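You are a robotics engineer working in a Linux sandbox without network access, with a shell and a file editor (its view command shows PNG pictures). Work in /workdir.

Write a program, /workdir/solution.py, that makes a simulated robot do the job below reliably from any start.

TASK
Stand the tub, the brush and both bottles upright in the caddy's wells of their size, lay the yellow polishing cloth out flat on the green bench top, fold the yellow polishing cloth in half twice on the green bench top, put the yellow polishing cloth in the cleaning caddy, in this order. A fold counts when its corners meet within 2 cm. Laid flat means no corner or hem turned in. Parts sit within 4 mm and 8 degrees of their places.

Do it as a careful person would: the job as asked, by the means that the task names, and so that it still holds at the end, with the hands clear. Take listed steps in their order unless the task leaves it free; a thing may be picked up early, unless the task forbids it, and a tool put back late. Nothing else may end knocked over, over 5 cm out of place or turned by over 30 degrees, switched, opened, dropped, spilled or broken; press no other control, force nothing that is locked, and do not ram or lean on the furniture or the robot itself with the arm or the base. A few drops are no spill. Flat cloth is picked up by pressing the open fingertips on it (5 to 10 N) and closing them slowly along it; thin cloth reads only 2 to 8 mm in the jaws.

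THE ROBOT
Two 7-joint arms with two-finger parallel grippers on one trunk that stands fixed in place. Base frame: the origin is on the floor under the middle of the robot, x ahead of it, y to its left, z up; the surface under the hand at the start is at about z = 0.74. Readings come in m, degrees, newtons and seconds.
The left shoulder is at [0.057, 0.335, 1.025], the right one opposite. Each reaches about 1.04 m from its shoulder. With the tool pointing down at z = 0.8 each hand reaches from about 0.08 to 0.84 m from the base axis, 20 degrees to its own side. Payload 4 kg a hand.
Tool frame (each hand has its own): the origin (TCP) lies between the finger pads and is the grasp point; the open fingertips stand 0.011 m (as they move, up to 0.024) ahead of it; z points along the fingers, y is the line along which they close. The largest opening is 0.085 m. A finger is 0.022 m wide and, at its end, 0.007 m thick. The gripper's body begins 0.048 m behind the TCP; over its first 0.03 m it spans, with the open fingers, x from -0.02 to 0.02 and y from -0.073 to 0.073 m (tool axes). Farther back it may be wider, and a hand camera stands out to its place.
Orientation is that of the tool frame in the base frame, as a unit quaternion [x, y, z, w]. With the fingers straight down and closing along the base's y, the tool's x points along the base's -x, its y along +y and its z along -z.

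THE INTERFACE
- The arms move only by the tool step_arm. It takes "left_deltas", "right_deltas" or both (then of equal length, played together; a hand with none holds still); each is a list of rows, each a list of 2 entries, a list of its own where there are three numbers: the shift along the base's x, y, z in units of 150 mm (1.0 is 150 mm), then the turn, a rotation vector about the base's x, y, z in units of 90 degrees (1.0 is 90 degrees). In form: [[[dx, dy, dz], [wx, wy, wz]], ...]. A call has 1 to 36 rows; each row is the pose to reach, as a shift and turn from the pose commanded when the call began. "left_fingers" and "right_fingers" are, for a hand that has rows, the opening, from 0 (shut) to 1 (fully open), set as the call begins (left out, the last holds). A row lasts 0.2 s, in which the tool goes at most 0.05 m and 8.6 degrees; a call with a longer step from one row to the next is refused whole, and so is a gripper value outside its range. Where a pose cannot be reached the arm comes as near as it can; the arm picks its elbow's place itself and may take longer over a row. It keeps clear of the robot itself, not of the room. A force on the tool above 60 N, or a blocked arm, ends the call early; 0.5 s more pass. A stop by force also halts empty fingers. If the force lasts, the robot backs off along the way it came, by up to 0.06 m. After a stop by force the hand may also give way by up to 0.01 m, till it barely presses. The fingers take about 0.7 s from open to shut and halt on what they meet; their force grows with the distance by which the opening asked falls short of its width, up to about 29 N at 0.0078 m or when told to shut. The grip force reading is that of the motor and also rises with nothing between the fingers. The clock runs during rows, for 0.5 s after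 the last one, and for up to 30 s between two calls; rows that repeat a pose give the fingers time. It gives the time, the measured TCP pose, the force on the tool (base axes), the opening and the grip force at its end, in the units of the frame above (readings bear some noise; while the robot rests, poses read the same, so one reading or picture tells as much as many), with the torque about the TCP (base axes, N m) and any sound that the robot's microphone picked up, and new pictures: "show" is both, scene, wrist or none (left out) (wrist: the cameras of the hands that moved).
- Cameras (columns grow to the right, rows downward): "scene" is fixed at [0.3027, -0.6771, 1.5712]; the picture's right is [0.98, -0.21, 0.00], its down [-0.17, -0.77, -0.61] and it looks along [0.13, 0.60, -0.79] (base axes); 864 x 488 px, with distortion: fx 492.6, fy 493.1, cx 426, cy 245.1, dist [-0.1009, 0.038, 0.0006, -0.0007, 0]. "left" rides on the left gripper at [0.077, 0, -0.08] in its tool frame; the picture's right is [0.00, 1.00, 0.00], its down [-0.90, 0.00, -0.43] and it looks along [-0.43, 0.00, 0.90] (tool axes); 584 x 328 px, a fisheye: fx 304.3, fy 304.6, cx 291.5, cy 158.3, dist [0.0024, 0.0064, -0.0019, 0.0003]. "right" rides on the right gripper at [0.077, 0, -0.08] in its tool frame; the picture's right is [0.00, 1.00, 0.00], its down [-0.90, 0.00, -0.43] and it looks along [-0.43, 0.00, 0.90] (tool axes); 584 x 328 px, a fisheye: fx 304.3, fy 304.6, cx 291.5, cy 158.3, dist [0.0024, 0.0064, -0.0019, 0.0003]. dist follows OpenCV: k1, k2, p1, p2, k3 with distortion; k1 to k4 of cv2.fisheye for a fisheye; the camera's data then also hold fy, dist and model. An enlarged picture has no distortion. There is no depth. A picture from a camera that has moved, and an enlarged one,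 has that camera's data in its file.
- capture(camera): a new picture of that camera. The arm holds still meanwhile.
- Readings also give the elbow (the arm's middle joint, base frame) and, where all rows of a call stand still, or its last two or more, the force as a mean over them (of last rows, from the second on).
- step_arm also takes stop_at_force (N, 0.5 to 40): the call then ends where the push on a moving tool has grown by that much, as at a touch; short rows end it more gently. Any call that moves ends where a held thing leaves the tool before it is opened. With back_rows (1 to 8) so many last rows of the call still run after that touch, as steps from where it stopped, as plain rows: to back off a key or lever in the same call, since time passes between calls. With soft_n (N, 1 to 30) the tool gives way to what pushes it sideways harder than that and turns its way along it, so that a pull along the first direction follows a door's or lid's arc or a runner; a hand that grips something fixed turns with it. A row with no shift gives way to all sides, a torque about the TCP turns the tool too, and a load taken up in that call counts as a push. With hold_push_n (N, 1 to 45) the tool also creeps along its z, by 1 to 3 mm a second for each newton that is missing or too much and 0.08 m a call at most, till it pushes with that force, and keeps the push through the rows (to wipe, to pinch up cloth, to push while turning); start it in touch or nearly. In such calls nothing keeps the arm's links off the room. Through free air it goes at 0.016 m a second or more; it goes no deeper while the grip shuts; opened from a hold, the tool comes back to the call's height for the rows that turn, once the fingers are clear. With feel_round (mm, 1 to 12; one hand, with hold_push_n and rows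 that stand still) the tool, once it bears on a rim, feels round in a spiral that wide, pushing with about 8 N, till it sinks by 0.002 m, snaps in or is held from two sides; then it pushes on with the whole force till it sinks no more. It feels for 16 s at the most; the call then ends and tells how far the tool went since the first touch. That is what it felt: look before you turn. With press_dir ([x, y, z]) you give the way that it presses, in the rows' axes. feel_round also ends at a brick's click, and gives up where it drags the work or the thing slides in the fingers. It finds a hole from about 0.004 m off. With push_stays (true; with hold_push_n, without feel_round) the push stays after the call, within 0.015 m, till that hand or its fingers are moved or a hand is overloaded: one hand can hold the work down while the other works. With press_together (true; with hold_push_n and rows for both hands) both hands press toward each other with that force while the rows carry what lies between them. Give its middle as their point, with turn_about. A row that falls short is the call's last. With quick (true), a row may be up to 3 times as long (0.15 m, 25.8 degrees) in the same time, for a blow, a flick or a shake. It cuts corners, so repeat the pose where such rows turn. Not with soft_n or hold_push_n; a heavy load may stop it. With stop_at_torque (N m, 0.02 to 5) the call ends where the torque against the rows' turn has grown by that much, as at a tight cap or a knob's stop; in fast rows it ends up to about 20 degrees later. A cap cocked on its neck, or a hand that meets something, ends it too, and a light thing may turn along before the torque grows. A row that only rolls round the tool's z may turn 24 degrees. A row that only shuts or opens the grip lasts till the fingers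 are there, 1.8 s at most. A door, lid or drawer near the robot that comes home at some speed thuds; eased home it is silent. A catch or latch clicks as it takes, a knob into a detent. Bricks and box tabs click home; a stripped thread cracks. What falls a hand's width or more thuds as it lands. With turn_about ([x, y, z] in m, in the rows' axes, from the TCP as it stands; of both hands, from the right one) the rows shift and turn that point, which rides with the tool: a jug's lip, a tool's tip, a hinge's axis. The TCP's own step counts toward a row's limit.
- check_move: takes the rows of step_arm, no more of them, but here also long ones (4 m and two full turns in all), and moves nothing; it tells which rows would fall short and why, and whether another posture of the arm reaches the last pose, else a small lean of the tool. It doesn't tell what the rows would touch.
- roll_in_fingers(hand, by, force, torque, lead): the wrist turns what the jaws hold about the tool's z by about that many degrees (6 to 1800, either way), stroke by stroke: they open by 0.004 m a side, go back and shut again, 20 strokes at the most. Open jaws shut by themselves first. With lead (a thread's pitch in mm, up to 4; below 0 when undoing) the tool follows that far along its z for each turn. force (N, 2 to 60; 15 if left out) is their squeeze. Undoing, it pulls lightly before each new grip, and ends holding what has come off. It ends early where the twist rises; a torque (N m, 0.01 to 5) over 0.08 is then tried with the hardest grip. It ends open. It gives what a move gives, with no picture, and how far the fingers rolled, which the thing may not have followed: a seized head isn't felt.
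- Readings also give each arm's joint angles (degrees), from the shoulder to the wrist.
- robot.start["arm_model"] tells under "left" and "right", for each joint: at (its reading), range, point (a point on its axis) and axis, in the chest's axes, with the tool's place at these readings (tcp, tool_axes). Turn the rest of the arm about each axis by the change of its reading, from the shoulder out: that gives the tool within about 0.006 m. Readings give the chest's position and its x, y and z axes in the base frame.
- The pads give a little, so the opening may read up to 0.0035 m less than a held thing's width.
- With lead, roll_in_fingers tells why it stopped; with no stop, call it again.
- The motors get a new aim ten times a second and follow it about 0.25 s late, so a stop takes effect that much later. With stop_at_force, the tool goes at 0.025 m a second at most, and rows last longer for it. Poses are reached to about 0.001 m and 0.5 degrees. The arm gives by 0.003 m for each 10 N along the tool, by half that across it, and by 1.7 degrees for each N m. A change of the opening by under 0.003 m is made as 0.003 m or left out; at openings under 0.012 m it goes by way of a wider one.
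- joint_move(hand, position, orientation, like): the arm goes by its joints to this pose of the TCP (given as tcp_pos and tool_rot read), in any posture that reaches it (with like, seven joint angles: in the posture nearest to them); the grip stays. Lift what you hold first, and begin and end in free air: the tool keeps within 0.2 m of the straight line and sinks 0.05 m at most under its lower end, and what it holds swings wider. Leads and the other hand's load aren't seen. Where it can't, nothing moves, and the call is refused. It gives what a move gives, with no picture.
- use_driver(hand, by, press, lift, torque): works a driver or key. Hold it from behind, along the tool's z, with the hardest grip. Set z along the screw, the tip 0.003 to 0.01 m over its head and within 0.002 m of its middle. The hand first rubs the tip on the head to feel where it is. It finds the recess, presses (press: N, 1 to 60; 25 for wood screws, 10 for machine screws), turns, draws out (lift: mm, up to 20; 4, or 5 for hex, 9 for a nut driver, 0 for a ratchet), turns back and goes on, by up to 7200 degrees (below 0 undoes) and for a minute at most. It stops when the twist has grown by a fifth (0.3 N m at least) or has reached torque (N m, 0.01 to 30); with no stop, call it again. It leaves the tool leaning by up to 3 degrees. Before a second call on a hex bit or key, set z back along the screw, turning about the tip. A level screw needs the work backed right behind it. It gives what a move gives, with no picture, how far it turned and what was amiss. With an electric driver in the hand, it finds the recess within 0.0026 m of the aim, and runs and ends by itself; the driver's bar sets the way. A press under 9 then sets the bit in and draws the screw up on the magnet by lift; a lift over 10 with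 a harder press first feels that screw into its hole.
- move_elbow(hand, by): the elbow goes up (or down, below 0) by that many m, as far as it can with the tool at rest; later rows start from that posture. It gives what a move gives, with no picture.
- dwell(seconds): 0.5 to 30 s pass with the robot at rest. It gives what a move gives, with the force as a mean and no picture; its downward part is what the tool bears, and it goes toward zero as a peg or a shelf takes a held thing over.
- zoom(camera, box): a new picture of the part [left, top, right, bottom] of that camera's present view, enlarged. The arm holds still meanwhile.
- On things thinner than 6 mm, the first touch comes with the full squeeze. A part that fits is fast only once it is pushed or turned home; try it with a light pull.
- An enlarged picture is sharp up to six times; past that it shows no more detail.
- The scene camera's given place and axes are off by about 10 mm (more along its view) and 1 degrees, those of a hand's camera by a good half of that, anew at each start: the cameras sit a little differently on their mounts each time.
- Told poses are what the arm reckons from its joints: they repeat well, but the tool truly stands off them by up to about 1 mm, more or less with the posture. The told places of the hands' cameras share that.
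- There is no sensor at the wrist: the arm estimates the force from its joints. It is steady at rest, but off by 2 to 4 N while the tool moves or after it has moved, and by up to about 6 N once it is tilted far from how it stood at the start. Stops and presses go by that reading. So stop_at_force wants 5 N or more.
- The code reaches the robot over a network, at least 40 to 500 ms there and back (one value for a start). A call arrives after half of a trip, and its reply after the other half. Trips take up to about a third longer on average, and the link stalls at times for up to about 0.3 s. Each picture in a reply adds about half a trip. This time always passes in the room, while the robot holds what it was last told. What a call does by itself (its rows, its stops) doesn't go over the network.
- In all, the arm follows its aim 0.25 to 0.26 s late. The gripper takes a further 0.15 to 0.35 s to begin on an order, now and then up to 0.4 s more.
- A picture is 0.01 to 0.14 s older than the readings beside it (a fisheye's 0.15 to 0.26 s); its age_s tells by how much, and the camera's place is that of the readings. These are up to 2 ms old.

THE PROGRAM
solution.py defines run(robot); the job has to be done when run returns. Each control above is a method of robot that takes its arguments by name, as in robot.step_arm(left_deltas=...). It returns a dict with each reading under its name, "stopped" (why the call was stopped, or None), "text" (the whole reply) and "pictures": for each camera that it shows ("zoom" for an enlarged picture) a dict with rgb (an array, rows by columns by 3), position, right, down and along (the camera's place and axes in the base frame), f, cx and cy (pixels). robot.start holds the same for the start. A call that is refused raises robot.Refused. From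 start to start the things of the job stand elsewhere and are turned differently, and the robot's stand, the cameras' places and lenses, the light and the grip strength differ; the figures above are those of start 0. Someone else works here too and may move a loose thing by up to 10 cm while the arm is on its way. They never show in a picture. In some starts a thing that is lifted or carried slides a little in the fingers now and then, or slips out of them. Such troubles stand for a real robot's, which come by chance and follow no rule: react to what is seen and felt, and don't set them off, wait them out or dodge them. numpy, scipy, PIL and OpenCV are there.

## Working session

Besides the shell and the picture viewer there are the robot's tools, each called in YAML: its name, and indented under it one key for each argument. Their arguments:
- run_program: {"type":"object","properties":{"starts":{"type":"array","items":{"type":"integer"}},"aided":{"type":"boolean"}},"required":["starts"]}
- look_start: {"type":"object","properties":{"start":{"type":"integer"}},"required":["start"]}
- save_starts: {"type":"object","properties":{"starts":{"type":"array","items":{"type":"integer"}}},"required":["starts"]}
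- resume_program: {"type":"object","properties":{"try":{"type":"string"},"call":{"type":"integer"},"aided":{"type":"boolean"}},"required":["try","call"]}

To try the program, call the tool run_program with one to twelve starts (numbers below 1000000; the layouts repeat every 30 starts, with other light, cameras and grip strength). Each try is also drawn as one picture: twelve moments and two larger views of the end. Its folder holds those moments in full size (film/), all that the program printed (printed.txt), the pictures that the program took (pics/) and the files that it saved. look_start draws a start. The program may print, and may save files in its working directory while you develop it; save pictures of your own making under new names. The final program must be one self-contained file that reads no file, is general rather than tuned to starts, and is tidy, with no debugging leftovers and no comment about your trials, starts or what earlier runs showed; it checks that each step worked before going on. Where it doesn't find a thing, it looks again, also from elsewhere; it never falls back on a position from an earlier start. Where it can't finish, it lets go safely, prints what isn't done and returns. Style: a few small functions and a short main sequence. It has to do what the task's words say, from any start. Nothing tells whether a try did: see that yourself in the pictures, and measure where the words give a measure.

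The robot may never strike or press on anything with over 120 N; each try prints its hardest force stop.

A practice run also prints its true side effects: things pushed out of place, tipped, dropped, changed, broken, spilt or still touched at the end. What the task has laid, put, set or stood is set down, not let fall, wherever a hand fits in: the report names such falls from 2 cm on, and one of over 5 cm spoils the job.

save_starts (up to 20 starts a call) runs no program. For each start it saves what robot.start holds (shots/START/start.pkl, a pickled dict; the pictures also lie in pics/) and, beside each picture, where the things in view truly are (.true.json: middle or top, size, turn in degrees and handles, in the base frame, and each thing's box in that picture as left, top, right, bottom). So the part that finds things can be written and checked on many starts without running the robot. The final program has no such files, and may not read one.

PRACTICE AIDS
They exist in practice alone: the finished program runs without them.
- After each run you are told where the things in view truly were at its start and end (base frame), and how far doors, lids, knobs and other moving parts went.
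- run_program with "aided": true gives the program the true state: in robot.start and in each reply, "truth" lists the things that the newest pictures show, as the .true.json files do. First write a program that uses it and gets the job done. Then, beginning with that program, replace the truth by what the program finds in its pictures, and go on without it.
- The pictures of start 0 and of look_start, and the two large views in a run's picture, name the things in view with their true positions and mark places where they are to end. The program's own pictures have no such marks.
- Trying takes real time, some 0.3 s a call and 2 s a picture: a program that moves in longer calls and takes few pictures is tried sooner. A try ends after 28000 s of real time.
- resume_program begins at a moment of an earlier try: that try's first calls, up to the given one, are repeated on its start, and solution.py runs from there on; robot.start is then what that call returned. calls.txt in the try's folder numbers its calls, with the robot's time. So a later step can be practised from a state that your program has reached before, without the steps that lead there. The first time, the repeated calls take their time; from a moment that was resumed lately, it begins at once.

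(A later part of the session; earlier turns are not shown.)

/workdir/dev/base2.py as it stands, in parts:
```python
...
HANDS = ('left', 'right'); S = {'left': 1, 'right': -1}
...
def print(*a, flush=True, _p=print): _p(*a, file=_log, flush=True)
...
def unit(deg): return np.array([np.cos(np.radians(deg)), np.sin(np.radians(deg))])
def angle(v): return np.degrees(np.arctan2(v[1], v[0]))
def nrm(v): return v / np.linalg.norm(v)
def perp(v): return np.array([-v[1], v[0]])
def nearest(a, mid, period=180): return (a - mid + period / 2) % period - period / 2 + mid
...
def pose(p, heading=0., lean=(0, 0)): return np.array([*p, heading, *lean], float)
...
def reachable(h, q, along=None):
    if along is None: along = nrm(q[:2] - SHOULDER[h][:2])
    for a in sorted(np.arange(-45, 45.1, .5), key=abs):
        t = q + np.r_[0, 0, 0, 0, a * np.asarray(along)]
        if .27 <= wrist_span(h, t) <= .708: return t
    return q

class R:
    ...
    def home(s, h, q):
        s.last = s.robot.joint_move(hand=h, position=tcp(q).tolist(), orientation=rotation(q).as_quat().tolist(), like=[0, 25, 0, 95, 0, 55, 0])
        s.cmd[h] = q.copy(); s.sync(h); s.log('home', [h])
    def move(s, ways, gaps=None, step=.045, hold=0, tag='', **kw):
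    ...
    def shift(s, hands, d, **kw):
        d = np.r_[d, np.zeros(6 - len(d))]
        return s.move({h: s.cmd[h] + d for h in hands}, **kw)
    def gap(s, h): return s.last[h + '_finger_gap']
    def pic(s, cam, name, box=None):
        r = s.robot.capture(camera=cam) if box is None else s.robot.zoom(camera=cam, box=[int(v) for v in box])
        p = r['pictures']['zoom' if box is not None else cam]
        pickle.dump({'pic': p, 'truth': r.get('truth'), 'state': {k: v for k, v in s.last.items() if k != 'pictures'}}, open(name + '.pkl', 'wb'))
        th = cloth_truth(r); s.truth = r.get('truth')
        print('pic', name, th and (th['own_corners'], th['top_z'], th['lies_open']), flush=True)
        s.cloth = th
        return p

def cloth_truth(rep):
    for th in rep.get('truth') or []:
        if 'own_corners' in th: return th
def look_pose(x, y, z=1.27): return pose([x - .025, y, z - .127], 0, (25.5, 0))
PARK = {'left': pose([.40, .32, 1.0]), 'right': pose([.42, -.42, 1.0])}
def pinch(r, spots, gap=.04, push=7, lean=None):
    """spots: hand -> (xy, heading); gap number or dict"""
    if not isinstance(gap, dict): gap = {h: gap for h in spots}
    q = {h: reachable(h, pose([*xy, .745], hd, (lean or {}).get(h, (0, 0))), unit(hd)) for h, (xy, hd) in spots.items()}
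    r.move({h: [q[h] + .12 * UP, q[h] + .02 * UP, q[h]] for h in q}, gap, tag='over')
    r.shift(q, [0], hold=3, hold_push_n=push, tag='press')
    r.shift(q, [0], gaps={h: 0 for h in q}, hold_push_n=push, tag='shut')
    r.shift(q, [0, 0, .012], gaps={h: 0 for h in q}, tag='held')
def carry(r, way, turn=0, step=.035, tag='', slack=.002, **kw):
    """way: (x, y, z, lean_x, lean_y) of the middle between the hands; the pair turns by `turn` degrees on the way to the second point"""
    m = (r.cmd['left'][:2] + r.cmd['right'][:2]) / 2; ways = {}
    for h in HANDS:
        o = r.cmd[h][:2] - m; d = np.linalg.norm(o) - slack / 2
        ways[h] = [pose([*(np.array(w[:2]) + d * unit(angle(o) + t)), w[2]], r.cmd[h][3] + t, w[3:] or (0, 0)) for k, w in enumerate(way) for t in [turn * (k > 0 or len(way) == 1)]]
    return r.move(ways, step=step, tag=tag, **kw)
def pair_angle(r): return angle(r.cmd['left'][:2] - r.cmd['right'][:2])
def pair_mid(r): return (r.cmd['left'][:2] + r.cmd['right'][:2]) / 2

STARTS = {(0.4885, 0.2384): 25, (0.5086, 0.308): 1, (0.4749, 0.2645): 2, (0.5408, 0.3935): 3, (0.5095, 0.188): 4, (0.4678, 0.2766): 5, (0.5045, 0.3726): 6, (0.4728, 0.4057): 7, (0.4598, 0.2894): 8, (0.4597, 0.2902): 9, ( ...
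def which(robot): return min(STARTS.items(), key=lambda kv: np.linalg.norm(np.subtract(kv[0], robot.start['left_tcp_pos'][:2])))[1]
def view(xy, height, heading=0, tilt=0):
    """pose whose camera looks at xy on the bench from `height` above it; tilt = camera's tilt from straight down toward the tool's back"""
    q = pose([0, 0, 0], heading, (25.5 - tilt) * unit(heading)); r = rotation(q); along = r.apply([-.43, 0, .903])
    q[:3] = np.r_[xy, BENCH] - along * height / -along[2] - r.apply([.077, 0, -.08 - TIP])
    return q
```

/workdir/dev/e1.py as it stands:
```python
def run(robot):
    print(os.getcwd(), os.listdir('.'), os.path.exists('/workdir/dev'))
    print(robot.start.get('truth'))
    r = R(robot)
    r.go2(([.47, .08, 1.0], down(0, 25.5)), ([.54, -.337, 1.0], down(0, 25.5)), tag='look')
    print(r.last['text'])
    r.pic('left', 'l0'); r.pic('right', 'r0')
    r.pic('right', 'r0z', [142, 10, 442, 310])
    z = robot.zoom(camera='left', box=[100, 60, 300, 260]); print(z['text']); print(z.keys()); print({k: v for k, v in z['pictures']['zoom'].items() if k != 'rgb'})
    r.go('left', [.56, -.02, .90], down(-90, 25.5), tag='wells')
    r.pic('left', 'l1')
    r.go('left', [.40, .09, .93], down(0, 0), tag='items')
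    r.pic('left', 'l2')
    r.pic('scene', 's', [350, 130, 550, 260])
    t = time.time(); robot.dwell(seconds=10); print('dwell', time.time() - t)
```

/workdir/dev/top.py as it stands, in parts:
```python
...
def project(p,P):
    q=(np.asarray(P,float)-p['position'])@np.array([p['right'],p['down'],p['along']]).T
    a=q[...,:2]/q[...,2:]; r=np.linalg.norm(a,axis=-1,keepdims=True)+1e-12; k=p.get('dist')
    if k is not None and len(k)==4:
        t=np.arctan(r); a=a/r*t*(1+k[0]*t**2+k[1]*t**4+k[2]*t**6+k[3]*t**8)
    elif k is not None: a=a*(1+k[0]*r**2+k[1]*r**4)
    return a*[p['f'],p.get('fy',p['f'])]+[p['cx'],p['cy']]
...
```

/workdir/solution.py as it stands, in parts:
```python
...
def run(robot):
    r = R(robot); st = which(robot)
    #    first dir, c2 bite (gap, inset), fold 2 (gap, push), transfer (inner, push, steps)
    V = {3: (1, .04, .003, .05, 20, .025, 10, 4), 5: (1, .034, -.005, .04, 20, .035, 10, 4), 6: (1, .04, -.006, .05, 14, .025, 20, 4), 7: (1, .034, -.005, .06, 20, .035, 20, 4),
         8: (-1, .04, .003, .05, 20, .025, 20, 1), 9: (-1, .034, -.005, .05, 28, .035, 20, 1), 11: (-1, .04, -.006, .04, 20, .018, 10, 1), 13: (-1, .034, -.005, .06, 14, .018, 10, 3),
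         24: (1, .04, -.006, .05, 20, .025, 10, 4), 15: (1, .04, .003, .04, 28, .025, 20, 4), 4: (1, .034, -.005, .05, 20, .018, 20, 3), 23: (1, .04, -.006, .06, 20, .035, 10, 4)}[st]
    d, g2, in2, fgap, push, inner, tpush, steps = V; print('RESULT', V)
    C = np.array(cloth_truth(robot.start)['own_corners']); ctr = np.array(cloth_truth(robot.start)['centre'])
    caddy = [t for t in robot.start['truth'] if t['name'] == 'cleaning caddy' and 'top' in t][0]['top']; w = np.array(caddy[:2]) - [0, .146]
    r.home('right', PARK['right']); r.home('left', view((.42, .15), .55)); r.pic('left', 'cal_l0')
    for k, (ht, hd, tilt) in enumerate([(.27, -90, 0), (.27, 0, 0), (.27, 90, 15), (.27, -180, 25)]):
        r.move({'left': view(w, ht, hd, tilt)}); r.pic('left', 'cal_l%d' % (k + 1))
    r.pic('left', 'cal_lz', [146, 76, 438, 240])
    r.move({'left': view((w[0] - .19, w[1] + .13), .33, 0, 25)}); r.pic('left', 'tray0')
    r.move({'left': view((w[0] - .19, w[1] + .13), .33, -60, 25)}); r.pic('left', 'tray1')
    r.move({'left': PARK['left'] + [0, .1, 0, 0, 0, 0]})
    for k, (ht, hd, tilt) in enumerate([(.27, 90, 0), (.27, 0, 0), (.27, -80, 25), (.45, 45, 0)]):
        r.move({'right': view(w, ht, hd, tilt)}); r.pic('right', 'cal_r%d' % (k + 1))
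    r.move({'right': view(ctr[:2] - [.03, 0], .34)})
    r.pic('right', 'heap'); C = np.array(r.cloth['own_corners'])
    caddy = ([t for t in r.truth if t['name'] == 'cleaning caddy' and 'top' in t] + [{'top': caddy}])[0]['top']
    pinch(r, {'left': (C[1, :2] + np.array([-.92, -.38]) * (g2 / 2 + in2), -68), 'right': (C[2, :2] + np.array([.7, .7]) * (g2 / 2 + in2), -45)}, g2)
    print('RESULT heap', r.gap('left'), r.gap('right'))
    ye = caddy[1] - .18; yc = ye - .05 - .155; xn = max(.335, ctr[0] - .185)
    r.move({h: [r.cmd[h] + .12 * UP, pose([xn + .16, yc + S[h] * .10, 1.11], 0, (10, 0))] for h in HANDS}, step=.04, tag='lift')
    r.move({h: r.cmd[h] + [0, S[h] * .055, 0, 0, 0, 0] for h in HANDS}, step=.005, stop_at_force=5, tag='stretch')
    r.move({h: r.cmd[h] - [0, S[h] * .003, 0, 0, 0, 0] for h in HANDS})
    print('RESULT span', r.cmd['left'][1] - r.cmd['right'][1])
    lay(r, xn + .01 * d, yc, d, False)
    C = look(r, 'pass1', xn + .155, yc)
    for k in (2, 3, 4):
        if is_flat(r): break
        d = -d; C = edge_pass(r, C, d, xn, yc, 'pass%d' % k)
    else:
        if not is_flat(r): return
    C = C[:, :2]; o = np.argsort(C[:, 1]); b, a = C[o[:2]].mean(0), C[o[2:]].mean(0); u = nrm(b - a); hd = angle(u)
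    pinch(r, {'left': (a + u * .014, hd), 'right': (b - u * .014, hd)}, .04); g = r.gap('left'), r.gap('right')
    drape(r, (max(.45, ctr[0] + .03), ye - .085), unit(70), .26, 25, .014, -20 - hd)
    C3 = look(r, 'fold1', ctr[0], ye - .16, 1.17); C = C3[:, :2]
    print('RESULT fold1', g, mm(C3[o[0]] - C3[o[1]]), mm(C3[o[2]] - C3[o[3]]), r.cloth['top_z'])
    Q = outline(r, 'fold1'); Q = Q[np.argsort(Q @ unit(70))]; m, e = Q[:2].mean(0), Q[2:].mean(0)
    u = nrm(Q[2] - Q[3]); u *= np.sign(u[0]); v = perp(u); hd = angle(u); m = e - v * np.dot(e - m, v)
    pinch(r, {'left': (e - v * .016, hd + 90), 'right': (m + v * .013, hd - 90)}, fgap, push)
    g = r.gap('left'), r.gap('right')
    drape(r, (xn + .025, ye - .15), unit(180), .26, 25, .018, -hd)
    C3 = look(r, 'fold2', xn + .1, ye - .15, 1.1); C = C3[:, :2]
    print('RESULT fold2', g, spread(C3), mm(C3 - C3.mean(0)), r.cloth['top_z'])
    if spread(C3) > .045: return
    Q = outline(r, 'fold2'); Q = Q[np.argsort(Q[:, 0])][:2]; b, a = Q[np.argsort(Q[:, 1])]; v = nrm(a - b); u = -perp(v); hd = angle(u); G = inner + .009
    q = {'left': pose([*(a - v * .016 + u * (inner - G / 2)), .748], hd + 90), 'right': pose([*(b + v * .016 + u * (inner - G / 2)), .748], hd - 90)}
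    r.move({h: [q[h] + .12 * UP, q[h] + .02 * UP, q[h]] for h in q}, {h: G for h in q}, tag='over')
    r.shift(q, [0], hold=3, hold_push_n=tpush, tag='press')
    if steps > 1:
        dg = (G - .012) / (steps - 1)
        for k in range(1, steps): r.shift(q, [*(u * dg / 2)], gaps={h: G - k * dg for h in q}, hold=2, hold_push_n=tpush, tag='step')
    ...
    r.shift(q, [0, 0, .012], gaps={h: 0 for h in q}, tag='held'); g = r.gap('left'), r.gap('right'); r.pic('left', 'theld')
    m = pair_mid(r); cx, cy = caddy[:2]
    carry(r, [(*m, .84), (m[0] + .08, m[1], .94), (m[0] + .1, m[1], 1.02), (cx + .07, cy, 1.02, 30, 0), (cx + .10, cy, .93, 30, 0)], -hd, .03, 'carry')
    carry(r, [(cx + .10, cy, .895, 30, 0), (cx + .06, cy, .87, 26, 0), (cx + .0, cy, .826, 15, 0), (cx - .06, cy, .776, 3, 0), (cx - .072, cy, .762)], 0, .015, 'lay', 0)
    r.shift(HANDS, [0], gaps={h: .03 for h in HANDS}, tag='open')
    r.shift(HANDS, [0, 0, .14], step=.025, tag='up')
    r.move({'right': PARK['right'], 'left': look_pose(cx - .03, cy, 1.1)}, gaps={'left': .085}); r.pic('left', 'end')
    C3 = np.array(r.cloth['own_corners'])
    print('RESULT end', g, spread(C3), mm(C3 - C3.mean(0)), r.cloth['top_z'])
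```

View /workdir/pics/v.png

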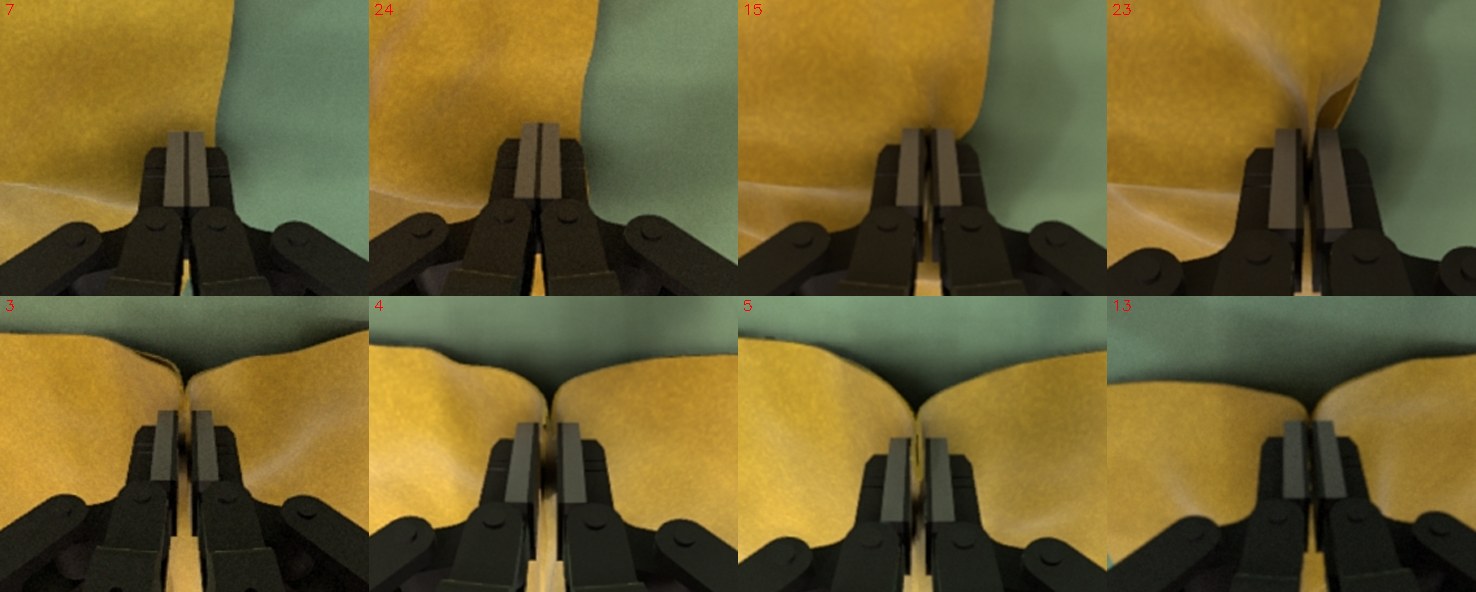

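```bash
cd /workdir && grep -h -A9 "RESULT   flat" runs/014_start3/log.txt | tail -n 22 | cut -c1-330 | sed 's/ \+/ /g'; grep -h "TEXT" runs/014_start*/log.txt | sed 's/[0-9.]\+/N/g' | cut -c1-200 | sort | uniq -c | sort -rn | head -12
```

```text
--
RESULT flat? 0.98 0.756 [0.316 0.307 0.303 0.286] [0.741 0.741 0.741 0.741]
[ 411 t=169.0] over l: [ 0.3678 -0.0417 0.7444] [-88. -0. -0.] F[0.2, -0.4, 0.4] gap 0.04 gf 0.0 r: [ 0.378 -0.3298 0.7442] [92. -0. -0.] F[-0.8, 0.3, 0.9] gap 0.0396 gf 0.0
[ 414 t=170.4] press l: [ 0.3685 -0.0416 0.7396] [-88. 0. 0.] F[-0.1, 1.6, 7.4] gap 0.0404 gf 0.5 r: [ 0.378 -0.3287 0.74 ] [92. -0. 0.] F[-0.1, 0.6, 3.8] gap 0.04 gf 0.8
[ 421 t=172.1] shut l: [ 0.3702 -0.0426 0.7413] [-88. 0. -0.] F[2.2, 0.6, 7.5] gap 0.0024 gf 26.5 r: [ 0.3779 -0.3291 0.7426] [92. 0. 0.] F[-0.9, 0.0, 7.0] gap 0.0019 gf 26.8
[ 424 t=172.9] held l: [ 0.3682 -0.0412 0.7492] [-88. 0. 0.] F[0.5, 1.6, -0.9] gap 0.0024 gf 26.6 r: [ 0.377 -0.329 0.7527] [92. -0. 0.] F[-1.0, -0.6, 0.0] gap 0.0019 gf 26.7
[ 439 t=176.0] lift l: [ 0.4896 -0.0384 1.1103] [-90. 0. -0.] F[0.3, -1.0, 1.5] gap 0.0024 gf 27.0 r: [ 0.4906 -0.3243 1.1094] [90. 0. -0.] F[0.0, -0.7, -0.3] gap 0.0019 gf 26.5
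[ 462 t=181.6] lay l: [ 0.3468 -0.0379 0.762 ] [-90. 0. -0.] F[1.4, 1.4, 0.4] gap 0.0024 gf 26.5 r: [ 0.3477 -0.3237 0.7628] [90. 0. 0.] F[0.6, -0.2, 0.9] gap 0.0019 gf 26.8
[ 466 t=182.7] down l: [ 0.3508 -0.0379 0.7448] [-90. -0. 0.] F[1.9, -2.0, 2.4] gap 0.0024 gf 26.8 r: [ 0.3516 -0.3232 0.7456] [90. 0. -0.] F[-0.9, 0.1, 2.3] gap 0.0019 gf 26.9
[ 470 t=184.1] open l: [ 0.3508 -0.0378 0.7451] [-90. -0. 0.] F[1.7, -1.9, 2.4] gap 0.0404 gf 0.1 r: [ 0.3515 -0.3232 0.7457] [90. 0. -0.] F[-1.2, -0.3, 1.1] gap 0.04 gf 0.0
[ 474 t=185.8] sweep l: [ 0.3061 -0.0377 0.7458] [-90. -0. 0.] F[1.1, 0.4, -0.1] gap 0.0404 gf 0.0 r: [ 0.307 -0.324 0.7449] [ 90. -0. -14.] F[1.3, 2.0, 0.5] gap 0.04 gf 0.0
--
RESULT flat? 1.0 0.75 [0.297 0.31 0.311 0.298] [0.741 0.741 0.741 0.741]
[ 486 t=195.9] over l: [ 0.4715 -0.0472 0.7439] [-92. -0. -0.] F[2.6, -0.3, -0.6] gap 0.0404 gf 0.0 r: [ 0.4623 -0.3239 0.7441] [-92. 0. -0.] F[0.4, 0.2, 2.7] gap 0.0404 gf 0.1
[ 489 t=197.4] press l: [ 0.4722 -0.0475 0.7397] [-92. -0. -0.] F[0.4, 1.0, 5.8] gap 0.0408 gf 0.4 r: [ 0.4627 -0.3227 0.7401] [-92. 0. -0.] F[-0.6, -0.2, 3.9] gap 0.0404 gf 0.1
[ 512 t=203.0] shut l: [ 0.4728 -0.0489 0.7415] [-92. 0. 0.] F[1.3, -0.9, 6.9] gap 0.0029 gf 9.7 r: [ 0.4627 -0.3232 0.7419] [-92. -0. -0.] F[-1.3, -0.5, 5.9] gap 0.0016 gf 25.9
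[ 515 t=203.9] held l: [ 0.4715 -0.0476 0.7488] [-92. 0. 0.] F[0.3, -1.3, 1.6] gap 0.0029 gf 9.3 r: [ 0.4621 -0.3229 0.751 ] [-92. -0. -0.] F[0.7, 1.3, -0.6] gap 0.0016 gf 26.4
 TEXT ['left hand out of reach, approached as far as the arm can: row 13 (row 13: the arm would meet the other arm; short by 0.007 m and 3.0 degrees)']
SHORT left [ 0.3077 -0.2582 0.925 -20.1549 -8.5505 -23.4923] [ 0.4053 -0.0926 0.9058 -56.4843 -4.2597 -12.0579]
SHORT right [ 0.5644 -0.3525 0.925 -19.9106 -8.5505 -23.4923] [ 0.5337 -0.274 0.9063 -52.872 -4.4423 -12.5481]
[ 542 t=211.5] lift l: [ 0.4053 -0.0926 0.9058] [-56. -4. -12.] F[0.3, 0.4, 0.4] gap 0.0029 gf 9.4 r: [ 0.5337 -0.274 0.9063] [-53. -4. -13.] F[0.8, 1.3, -0.5] gap 0.0016 gf 27.3
[ 565 t=217.0] lay l: [0.4602 0.0301 0.7537] [-57. 0. 0.] F[0.5, -1.8, 1.2] gap 0.0029 gf 9.6 r: [ 0.5898 -0.1515 0.7544] [-53. 0. 0.] F[-1.5, -1.8, 1.6] gap 0.0016 gf 26.6
     57    TEXT ['stops so far: N, the hardest at N N']
     31    TEXT ['stops so far: N']
      5    TEXT ["stopped in row N (left hand): the force on the tool changed by as much as was asked; the commanded pose now lies on the row's line, as far along as the tool got"]
      4    TEXT ['stops so far: N, the hardest at N N', 'stopped in row N (right hand): the force on the tool passed its limit at N N (the readings are from after the stop) (hand on the other arm); the comman
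      4    TEXT ['stopped in row N (left hand): the held thing left the tool; the commanded pose is now the measured one']
      3    TEXT ['stops so far: N, the hardest at N N', 'stopped in row N (left hand): the arm was blocked (hand on the other arm); the commanded pose is now the measured one']
      3    TEXT ["stopped in row N (right hand): the force on the tool changed by as much as was asked; the commanded pose now lies on the row's line, as far along as the tool got"]
      2    TEXT ['stops so far: N, the hardest at N N', 'stopped in row N (left hand): the held thing left the tool; the commanded pose is now the measured one']
      2    TEXT ['left hand out of reach, approached as far as the arm can: row N (row N: the arm would meet the other arm; short by N m and N degrees)']
      1    TEXT ['stops so far: N, the hardest at N N', 'stopped in row N (right hand): the held thing left the tool; the commanded pose is now the measured one']
      1    TEXT ['stops so far: N', 'stopped in row N (left hand): the arm was blocked (hand on the other arm); the commanded pose is now the measured one']
      1    TEXT ['right hand out of reach, approached as far as the arm can: row N (row N: the arm would meet the other arm; short by N m and N degrees)', 'stops so far: N, the hardest at N N']
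```

```bash
cd /workdir && python3 dev/top.py pics/v.png 6 250 $(for s in 3 15 5 8 11 23 24 9; do for k in 1 2 3; do echo runs/014_start$s/pass$k.pkl; done; done); grep -h "flat?" runs/014_start{3,15,5,8,11,23,24,9}/log.txt | sed 's/ \+/ /g'
```

```text
RESULT flat? 0.67 0.773 [0.297 0.211 0.281 0.126] [0.741 0.744 0.743 0.741]
RESULT flat? 1.0 0.752 [0.299 0.311 0.312 0.297] [0.741 0.75 0.741 0.741]
RESULT flat? 0.98 0.756 [0.316 0.307 0.303 0.286] [0.741 0.741 0.741 0.741]
RESULT flat? 1.0 0.75 [0.297 0.31 0.311 0.298] [0.741 0.741 0.741 0.741]
RESULT flat? 0.67 0.775 [0.3 0.199 0.265 0.118] [0.741 0.744 0.745 0.741]
RESULT flat? 0.99 0.759 [0.298 0.306 0.309 0.292] [0.741 0.759 0.741 0.741]
RESULT flat? 1.0 0.751 [0.301 0.311 0.303 0.296] [0.741 0.748 0.741 0.741]
RESULT flat? 1.0 0.751 [0.3 0.311 0.31 0.293] [0.741 0.75 0.741 0.741]
RESULT flat? 0.87 0.77 [0.316 0.282 0.287 0.275] [0.741 0.763 0.75 0.741]
RESULT flat? 1.0 0.753 [0.314 0.308 0.311 0.307] [0.741 0.753 0.752 0.741]
RESULT flat? 0.72 0.778 [0.314 0.231 0.272 0.189] [0.741 0.741 0.741 0.742]
RESULT flat? 0.99 0.75 [0.31 0.313 0.313 0.312] [0.741 0.741 0.747 0.742]
RESULT flat? 0.87 0.769 [0.313 0.273 0.287 0.296] [0.741 0.741 0.75 0.742]
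RESULT flat? 1.0 0.75 [0.315 0.313 0.311 0.307] [0.741 0.747 0.741 0.742]
RESULT flat? 0.78 0.764 [0.3 0.215 0.26 0.283] [0.76 0.741 0.741 0.741]
RESULT flat? 1.0 0.752 [0.312 0.31 0.314 0.308] [0.751 0.741 0.752 0.741]
RESULT flat? 0.83 0.769 [0.313 0.224 0.285 0.287] [0.741 0.749 0.745 0.741]
RESULT flat? 0.99 0.75 [0.311 0.309 0.312 0.31 ] [0.741 0.741 0.743 0.741]
RESULT flat? 0.49 0.782 [0.304 0.156 0.208 0.146] [0.741 0.753 0.748 0.742]
RESULT flat? 0.99 0.752 [0.308 0.311 0.308 0.307] [0.741 0.752 0.741 0.742]
```

View /workdir/pics/v.png

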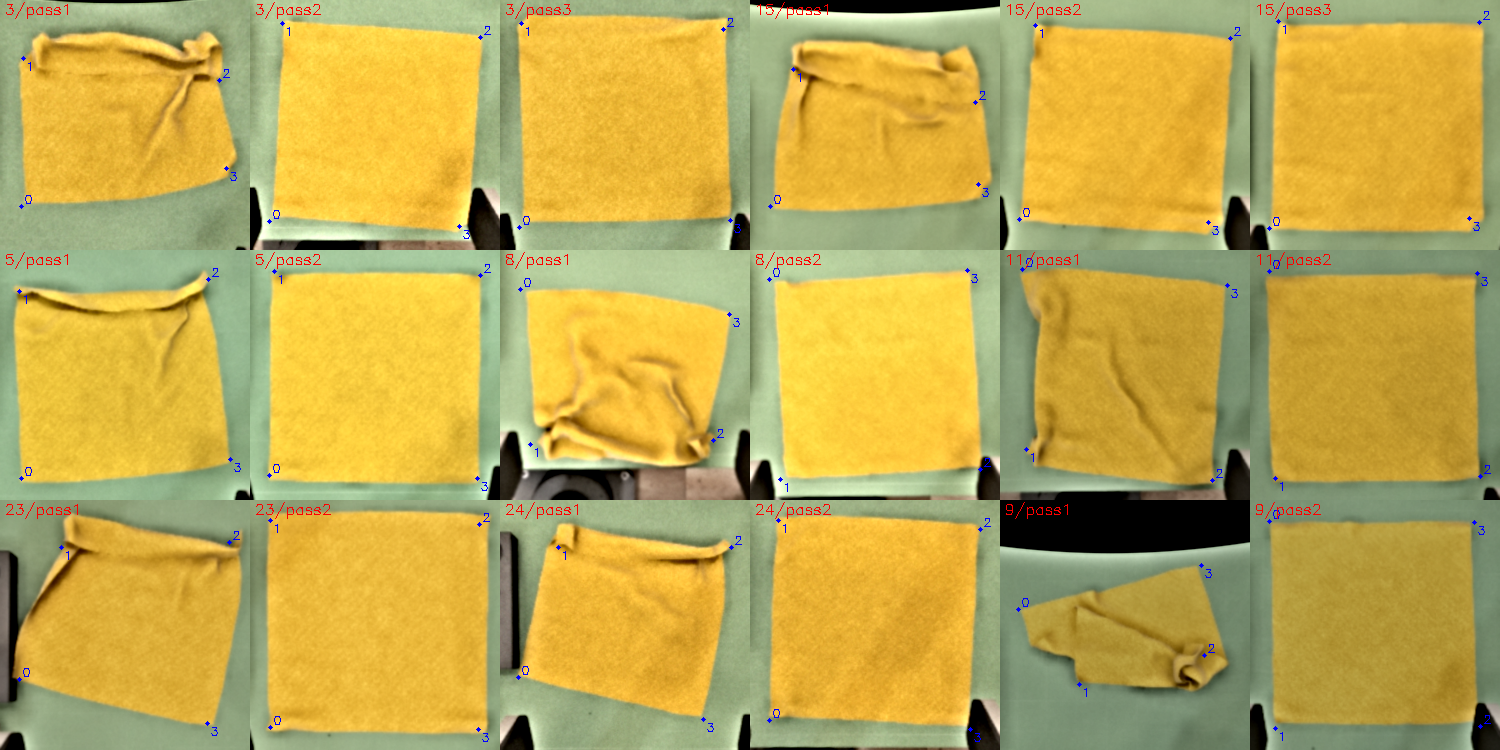

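```bash
cd /workdir && cat > dev/corners.py <<'E'
import sys,cv2,numpy as np,pickle,os
sys.path.insert(0,'/workdir/dev'); from top import project
# usage: corners.py out files... (close-ups of the four true corners, 7 cm wide)
rows=[]
for f in sys.argv[2:]:
    if not os.path.exists(f): continue
    d=pickle.load(open(f,'rb')); p=d['pic']; C=np.array([t for t in d['truth'] if 'own_corners' in t][0]['own_corners']); ims=[]; w=170; s=.08
    for k,c in enumerate(C):
        g=(np.arange(w)-w/2)/w*s; X,Y=np.meshgrid(c[0]-g,c[1]-g,indexing='ij')
        uv=project(p,np.dstack([X,Y,X*0+.742])).astype(np.float32); im=cv2.remap(p['rgb'][:,:,::-1],uv[...,0],uv[...,1],cv2.INTER_CUBIC)
        cv2.circle(im,(w//2,w//2),2,(255,0,0),-1); cv2.putText(im,f.split('start')[-1][:-4]+' c%d %d'%(k,round(c[2]*1000-741)),(2,12),0,.4,(0,0,255),1); ims.append(im)
    rows.append(np.hstack(ims))
if len(rows)%2: rows.append(rows[0]*0)
cv2.imwrite(sys.argv[1],np.vstack([np.hstack(rows[i:i+2]) for i in range(0,len(rows),2)]))
E
python3 dev/corners.py pics/v.png runs/014_start3/pass{1,2,3,4}.pkl runs/014_start15/pass{1,2,3,4}.pkl runs/014_start{5,23}/pass2.pkl
```

```text
(no output)
```

View /workdir/pics/v.png

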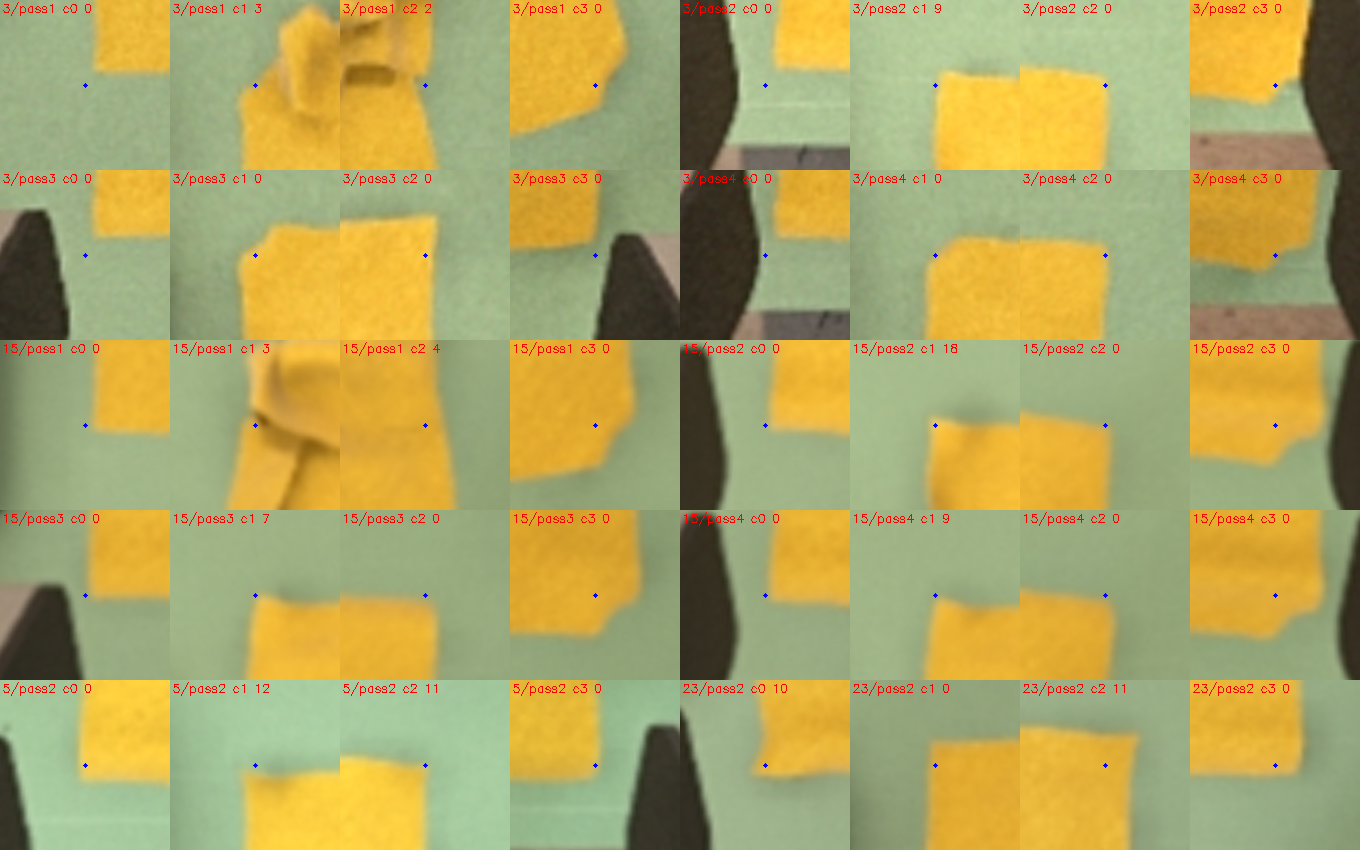

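```bash
cd /workdir
python3 - <<'E'
import pickle,json,glob
for s in range(30):
    t=json.load(open(glob.glob(f'shots/{s}/pics/*scene*.true.json')[0])); t=t if isinstance(t,list) else t.get('things',t)
    c=[a for a in t if a['name']=='cleaning caddy' and 'top' in a]; h=[a for a in t if 'own_corners' in a]
    print(s, c and c[0]['top'][:2], h and h[0]['centre'][:2], end=' | ')
E
python3 - <<'E'
import re
b=open('/workdir/dev/base2.py').read()
old=b[b.index('def carry('):b.index('def pair_angle')]
new='''def carry(r, way, turn=0, step=.035, tag='', slack=.002, **kw):
    """way: (x, y, z, lean_x, lean_y) of the middle between the hands; the pair turns by `turn` degrees on the way to the second point"""
    m = (r.cmd['left'][:2] + r.cmd['right'][:2]) / 2; ways = {}
    way = [np.r_[w, np.zeros(5 - len(w)), turn * (k > 0)] for k, w in enumerate(way)]
    if turn: way[1:2] = np.linspace(way[0], way[1], int(abs(turn) // 12) + 2)[1:]
    for h in HANDS:
        o = r.cmd[h][:2] - m; d = np.linalg.norm(o) - slack / 2
        ways[h] = [pose([*(w[:2] + d * unit(angle(o) + w[5])), w[2]], r.cmd[h][3] + w[5], w[3:5]) for w in way]
    return r.move(ways, step=step, tag=tag, **kw)
'''
open('/workdir/dev/base2.py','w').write(b.replace(old,new))
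E
cat > dev/e12.py <<'E'
def look(r, name, x, y, z=1.22):
    r.move({'left': PARK['left'], 'right': look_pose(x - .04, y, z)}, gaps={'right': .085}); r.pic('right', name)
    return np.array(r.cloth['own_corners'])
def lay(r, xn, yc, d, sweep, way, turn=0):
    xe = xn + .155 + d * .143; xs = float(np.clip(xe - d * .44, .24, .74)); T = abs(xe - xs); m = pair_mid(r); top = BENCH + way[0][1]
    if r.cmd['left'][2] < .9: carry(r, [(*m, .85), (xn + .155, yc, top)], turn, .04, 'lift')
    lean = 30 * (d < 0)
    carry(r, [(xs + d * T * f, yc, BENCH + h, lean * k, 0) for f, h, k in way], 0, .04, 'lay', 0)
    q = {h: reachable(h, pose([*r.cmd[h][:2], .7455], r.cmd[h][3]), unit(r.cmd[h][3])) for h in HANDS}
    for h in HANDS: q[h][0] -= d * .004
    r.move(q, step=.01, tag='down')
    r.shift(HANDS, [0], gaps={h: .04 for h in HANDS}, tag='open')
    if sweep: r.move({h: reachable(h, r.cmd[h] + [d * .045, 0, 0, 0, 0, 0], unit(r.cmd[h][3])) for h in HANDS}, step=.01, tag='sweep')
    r.shift(HANDS, [0, 0, .12], tag='up')
WAY1 = [(0, .39, 1), (0, .35, 1), (.36, .29, 1), (.6, .21, .7), (.84, .085, .3), (.96, .032, 0), (1, .022, 0)]
WAY2 = [(0, .37, 1), (0, .315, 1), (.25, .285, 1), (.48, .215, .8), (.78, .075, .3), (.94, .032, 0), (1, .022, 0)]
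def edge_pass(r, C, d, xn, yc, name):
    o = np.argsort(d * C[:, 0])[2:]; a, b = C[o[np.argsort(-C[o, 1])], :2]
    if np.linalg.norm(a - b) < .23: raise SystemExit
    v = nrm(a - b); u = d * perp(v)
    pinch(r, {'left': (a - v * .014 + u * .013, nearest(angle(v), -90)), 'right': (b + v * .014 + u * .013, nearest(angle(v), 90))}, .04)
    lay(r, xn, yc, d, True, WAY2, turn=90 - pair_angle(r))
    return look(r, name, xn + .155, yc)
def iron(r, C, d, z):
    o = np.argsort(d * C[:, 0])[:2]; c = C[:, :2].mean(0); ways = {}
    for h, p in zip(HANDS, C[o[np.argsort(-C[o, 1])], :2]):
        u = nrm(p - c); hd = nearest(angle(u) + 90, -45 * S[h] * 0)
        ways[h] = [pose([*(p + u * k), zz], hd) for k, zz in [(-.05, .85), (-.05, .77), (-.045, z)]], [pose([*(p + u * .02), z], hd)]
    r.move({h: ways[h][0] for h in HANDS}, {h: .0 for h in HANDS}, tag='iron0')
    r.move({h: ways[h][1] for h in HANDS}, step=.012, tag='iron1')
    r.shift(HANDS, [0, 0, .1], tag='up')
def drape(r, end, d, travel, lean, zrel, turn, L, name):
    m = pair_mid(r); s0 = np.array(end) - d * travel
    carry(r, [(*m, BENCH + L), (*m, BENCH + L + .04, *(-d * lean)), (*s0, BENCH + L + .04, *(-d * lean))], turn, .025, 'lift')
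    r.pic('right', name); C = np.array(r.cloth['own_corners']); print('RESULT', name, r.gap('left'), r.gap('right'), mm(r.cmd['left'][2] - C[:, 2]))
    way = [(0, L + .012, 1), (.3, L - .012, 1), (.5, L - .04, .8), (.77, .05, .4), (.95, zrel + .008, 0), (1, zrel, 0)]
    carry(r, [(*(s0 + d * travel * f), BENCH + h, *(-d * lean * k)) for f, h, k in way], 0, .02, 'lay', 0)
    r.shift(HANDS, [0], gaps={h: .03 for h in HANDS}, tag='open')
    r.shift(HANDS, [0, 0, .12], step=.025, tag='up')
def is_flat(r):
    C = np.array(r.cloth['own_corners']); e = np.linalg.norm((C - np.roll(C, 1, 0))[:, :2], axis=1)
    print('RESULT   flat?', r.cloth['lies_open'], r.cloth['top_z'], mm(e), mm(C[:, 2] - .741))
    return r.cloth['lies_open'] >= .96 and e.min() > .285
def spread(C3): return round(max(np.linalg.norm(a - b) for a in C3 for b in C3), 4)
def mm(v): return (np.asarray(v) * 1000).round().astype(int).tolist()
def outline(r): return np.array(r.cloth['corners'])[:, :2]
def run(robot):
    try: job(robot)
    except SystemExit: print('RESULT gave up')
def job(robot):
    r = R(robot); st = which(robot)
    #    first dir, iron z, fold 2 (gap, push, inset), transfer (inner, push, steps)
    V = {3: (-1, .7435, .07, 7, .013, .025, 10, 4), 5: (-1, .7435, .07, 12, .013, .025, 10, 4), 6: (-1, .745, .08, 7, .013, .03, 10, 5), 7: (-1, .745, .08, 12, .013, .03, 10, 5),
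         8: (-1, .7435, .07, 7, .018, .025, 15, 4), 9: (-1, .7435, .07, 12, .018, .025, 15, 4), 11: (-1, .745, .064, 7, .013, .02, 10, 3), 13: (-1, .745, .064, 12, .013, .02, 10, 3),
         24: (1, .7435, .07, 9, .013, .025, 10, 4), 15: (1, .7435, .07, 9, .013, .025, 10, 4), 4: (-1, .7435, .085, 9, .015, .025, 7, 4), 23: (-1, .7435, .075, 9, .015, .025, 7, 4)}[st]
    d, iz, fgap, push, inset, inner, tpush, steps = V; print('RESULT', V)
    ctr = np.array(cloth_truth(robot.start)['centre'])
    caddy = [t for t in robot.start['truth'] if t['name'] == 'cleaning caddy' and 'top' in t][0]['top']
    r.home('left', PARK['left']); r.home('right', view(ctr[:2] - [.03, 0], .34))
    r.pic('right', 'heap'); C = np.array(r.cloth['own_corners'])
    pinch(r, {'left': (C[1, :2] + np.array([-.92, -.38]) * .021, -68), 'right': (C[2, :2] + np.array([.7, .7]) * .022, -45)}, .04)
    print('RESULT heap', r.gap('left'), r.gap('right'))
    ye = caddy[1] - .18; yc = ye - .05 - .155; xn = max(.335, ctr[0] - .185)
    r.move({h: [r.cmd[h] + .12 * UP, pose([xn + .16, yc + S[h] * .10, 1.13], 0, (10, 0))] for h in HANDS}, step=.04, tag='lift')
    r.move({h: r.cmd[h] + [0, S[h] * .055, 0, 0, 0, 0] for h in HANDS}, step=.005, stop_at_force=5, tag='stretch')
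    r.move({h: r.cmd[h] - [0, S[h] * .003, 0, 0, 0, 0] for h in HANDS})
    r.pic('right', 'hang0'); print('RESULT span', mm(r.cmd['left'][1] - r.cmd['right'][1]), mm(1.13 - np.array(r.cloth['own_corners'])[:, 2]))
    lay(r, xn + .01 * d, yc, d, False, WAY1)
    C = look(r, 'pass1', xn + .155, yc)
    for k in (2, 3):
        if is_flat(r): break
        d = -d; C = edge_pass(r, C, d, xn, yc, 'pass%d' % k)
    else:
        if not is_flat(r): return
    iron(r, C, d, iz); C = look(r, 'ironed', xn + .155, yc); is_flat(r)
    caddy = ([t for t in r.truth if t['name'] == 'cleaning caddy' and 'top' in t] + [{'top': caddy}])[0]['top']; ye = caddy[1] - .18
    C = C[:, :2]; o = np.argsort(C[:, 1]); b, a = C[o[:2]].mean(0), C[o[2:]].mean(0); u = nrm(b - a); hd = angle(u)
    pinch(r, {'left': (a + u * .014, hd), 'right': (b - u * .014, hd)}, .04)
    drape(r, (max(.45, ctr[0] + .03), ye - .095), unit(70), .26, 25, .014, -20 - hd, .145, 'hang1')
    C3 = look(r, 'fold1', ctr[0], ye - .16, 1.17); C = C3[:, :2]
    print('RESULT fold1', mm(C3[o[0]] - C3[o[1]]), mm(C3[o[2]] - C3[o[3]]), r.cloth['top_z'])
    if np.linalg.norm(C3[o[0]] - C3[o[1]]) + np.linalg.norm(C3[o[2]] - C3[o[3]]) > .07: return
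    Q = outline(r); Q = Q[np.argsort(Q @ unit(70))]; m, e = Q[:2].mean(0), Q[2:].mean(0)
    u = nrm(Q[2] - Q[3]); u *= np.sign(u[0]); v = perp(u); hd = angle(u); m = e - v * np.dot(e - m, v)
    pinch(r, {'left': (e - v * .016, hd + 90), 'right': (m + v * inset, hd - 90)}, fgap, push)
    r.pic('right', 'held2'); print('RESULT held2', r.gap('left'), r.gap('right'), mm((np.array(r.cloth['own_corners'])[:, :2] - C) @ u))
    drape(r, (xn + .025, ye - .15), unit(180), .26, 25, .018, -hd, .155 - fgap / 2 + .01, 'hang2')
    C3 = look(r, 'fold2', xn + .1, ye - .15, 1.1); C = C3[:, :2]
    print('RESULT fold2', spread(C3), mm(C3 - C3.mean(0)), r.cloth['top_z'])
    if spread(C3) > .045: return
    Q = outline(r); Q = Q[np.argsort(Q[:, 0])][:2]; b, a = Q[np.argsort(Q[:, 1])]; v = nrm(a - b); u = -perp(v); hd = angle(u); G = inner + .009
    q = {'left': pose([*(a - v * .016 + u * (inner - G / 2)), .748], hd + 90), 'right': pose([*(b + v * .016 + u * (inner - G / 2)), .748], hd - 90)}
    r.move({h: [q[h] + .12 * UP, q[h] + .02 * UP, q[h]] for h in q}, {h: G for h in q}, tag='over')
    r.shift(q, [0], hold=3, hold_push_n=tpush, tag='press')
    dg = (G - .012) / (steps - 1)
    for k in range(1, steps): r.shift(q, [*(u * dg / 2)], gaps={h: G - k * dg for h in q}, hold=2, hold_push_n=tpush, tag='step')
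    r.shift(q, [*(u * .003)], gaps={h: 0 for h in q}, hold_push_n=tpush, tag='shut')
    r.shift(q, [0, 0, .012], gaps={h: 0 for h in q}, tag='held'); r.pic('right', 'held3')
    C3 = np.array(r.cloth['own_corners']); print('RESULT held3', r.gap('left'), r.gap('right'), mm((C3[:, :2] - C) @ u))
    m = pair_mid(r); cx, cy = caddy[:2]
    carry(r, [(*m, .84), (m[0] + .08, m[1], .94), (m[0] + .1, m[1], 1.02), (cx + .07, cy, 1.02, 30, 0), (cx + .10, cy, .93, 30, 0)], -hd, .03, 'carry')
    r.pic('right', 'hang3'); C3 = np.array(r.cloth['own_corners']); print('RESULT hang3', r.gap('left'), r.gap('right'), mm(r.cmd['left'][2] - C3[:, 2]))
    carry(r, [(cx + .10, cy, .895, 30, 0), (cx + .06, cy, .87, 26, 0), (cx + .0, cy, .826, 15, 0), (cx - .06, cy, .776, 3, 0), (cx - .072, cy, .762)], 0, .015, 'lay', 0)
    r.shift(HANDS, [0], gaps={h: .03 for h in HANDS}, tag='open')
    r.shift(HANDS, [0, 0, .14], step=.025, tag='up')
    r.move({'right': PARK['right'], 'left': look_pose(cx - .03, cy, 1.1)}, gaps={'left': .085}); r.pic('left', 'end')
    C3 = np.array(r.cloth['own_corners'])
    print('RESULT end', spread(C3), mm(C3 - C3.mean(0)), r.cloth['top_z'])
E
cat dev/base2.py dev/e12.py > solution.py; python3 -c "import ast;ast.parse(open('solution.py').read())"
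```

```text
0 [0.538, 0.124] [0.495, -0.337] | 1 [0.448, 0.141] [0.395, -0.287] | 2 [0.488, 0.142] [0.445, -0.287] | 3 [0.554, 0.204] [0.495, -0.237] | 4 [0.441, 0.097] [0.395, -0.337] | 5 [0.555, 0.204] [0.495, -0.237] | 6 [0.549, 0.214] [0.495, -0.237] | 7 [0.439, 0.202] [0.395, -0.237] | 8 [0.6, 0.196] [0.545, -0.237] | 9 [0.501, 0.191] [0.445, -0.237] | 10 [0.437, 0.3] [0.395, -0.187] | 11 [0.555, 0.254] [0.495, -0.187] | 12 [0.444, 0.241] [0.395, -0.237] | 13 [0.496, 0.192] [0.445, -0.237] | 14 [0.445, 0.108] [0.395, -0.337] | 15 [0.5, 0.148] [0.445, -0.287] | 16 [0.45, 0.223] [0.395, -0.237] | 17 [0.542, 0.255] [0.495, -0.187] | 18 [0.496, 0.218] [0.445, -0.237] | 19 [0.547, 0.172] [0.495, -0.287] | 20 [0.499, 0.24] [0.445, -0.237] | 21 [0.542, 0.155] [0.495, -0.287] | 22 [0.453, 0.195] [0.395, -0.237] | 23 [0.505, 0.304] [0.445, -0.137] | 24 [0.54, 0.093] [0.495, -0.337] | 25 [0.496, 0.114] [0.445, -0.337] | 26 [0.549, 0.175] [0.495, -0.287] | 27 [0.45, 0.139] [0.395, -0.287] | 28 [0.545, 0.213] [0.495, -0.237] | 29 [0.546, 0.263] [0.495, -0.187] | 
```

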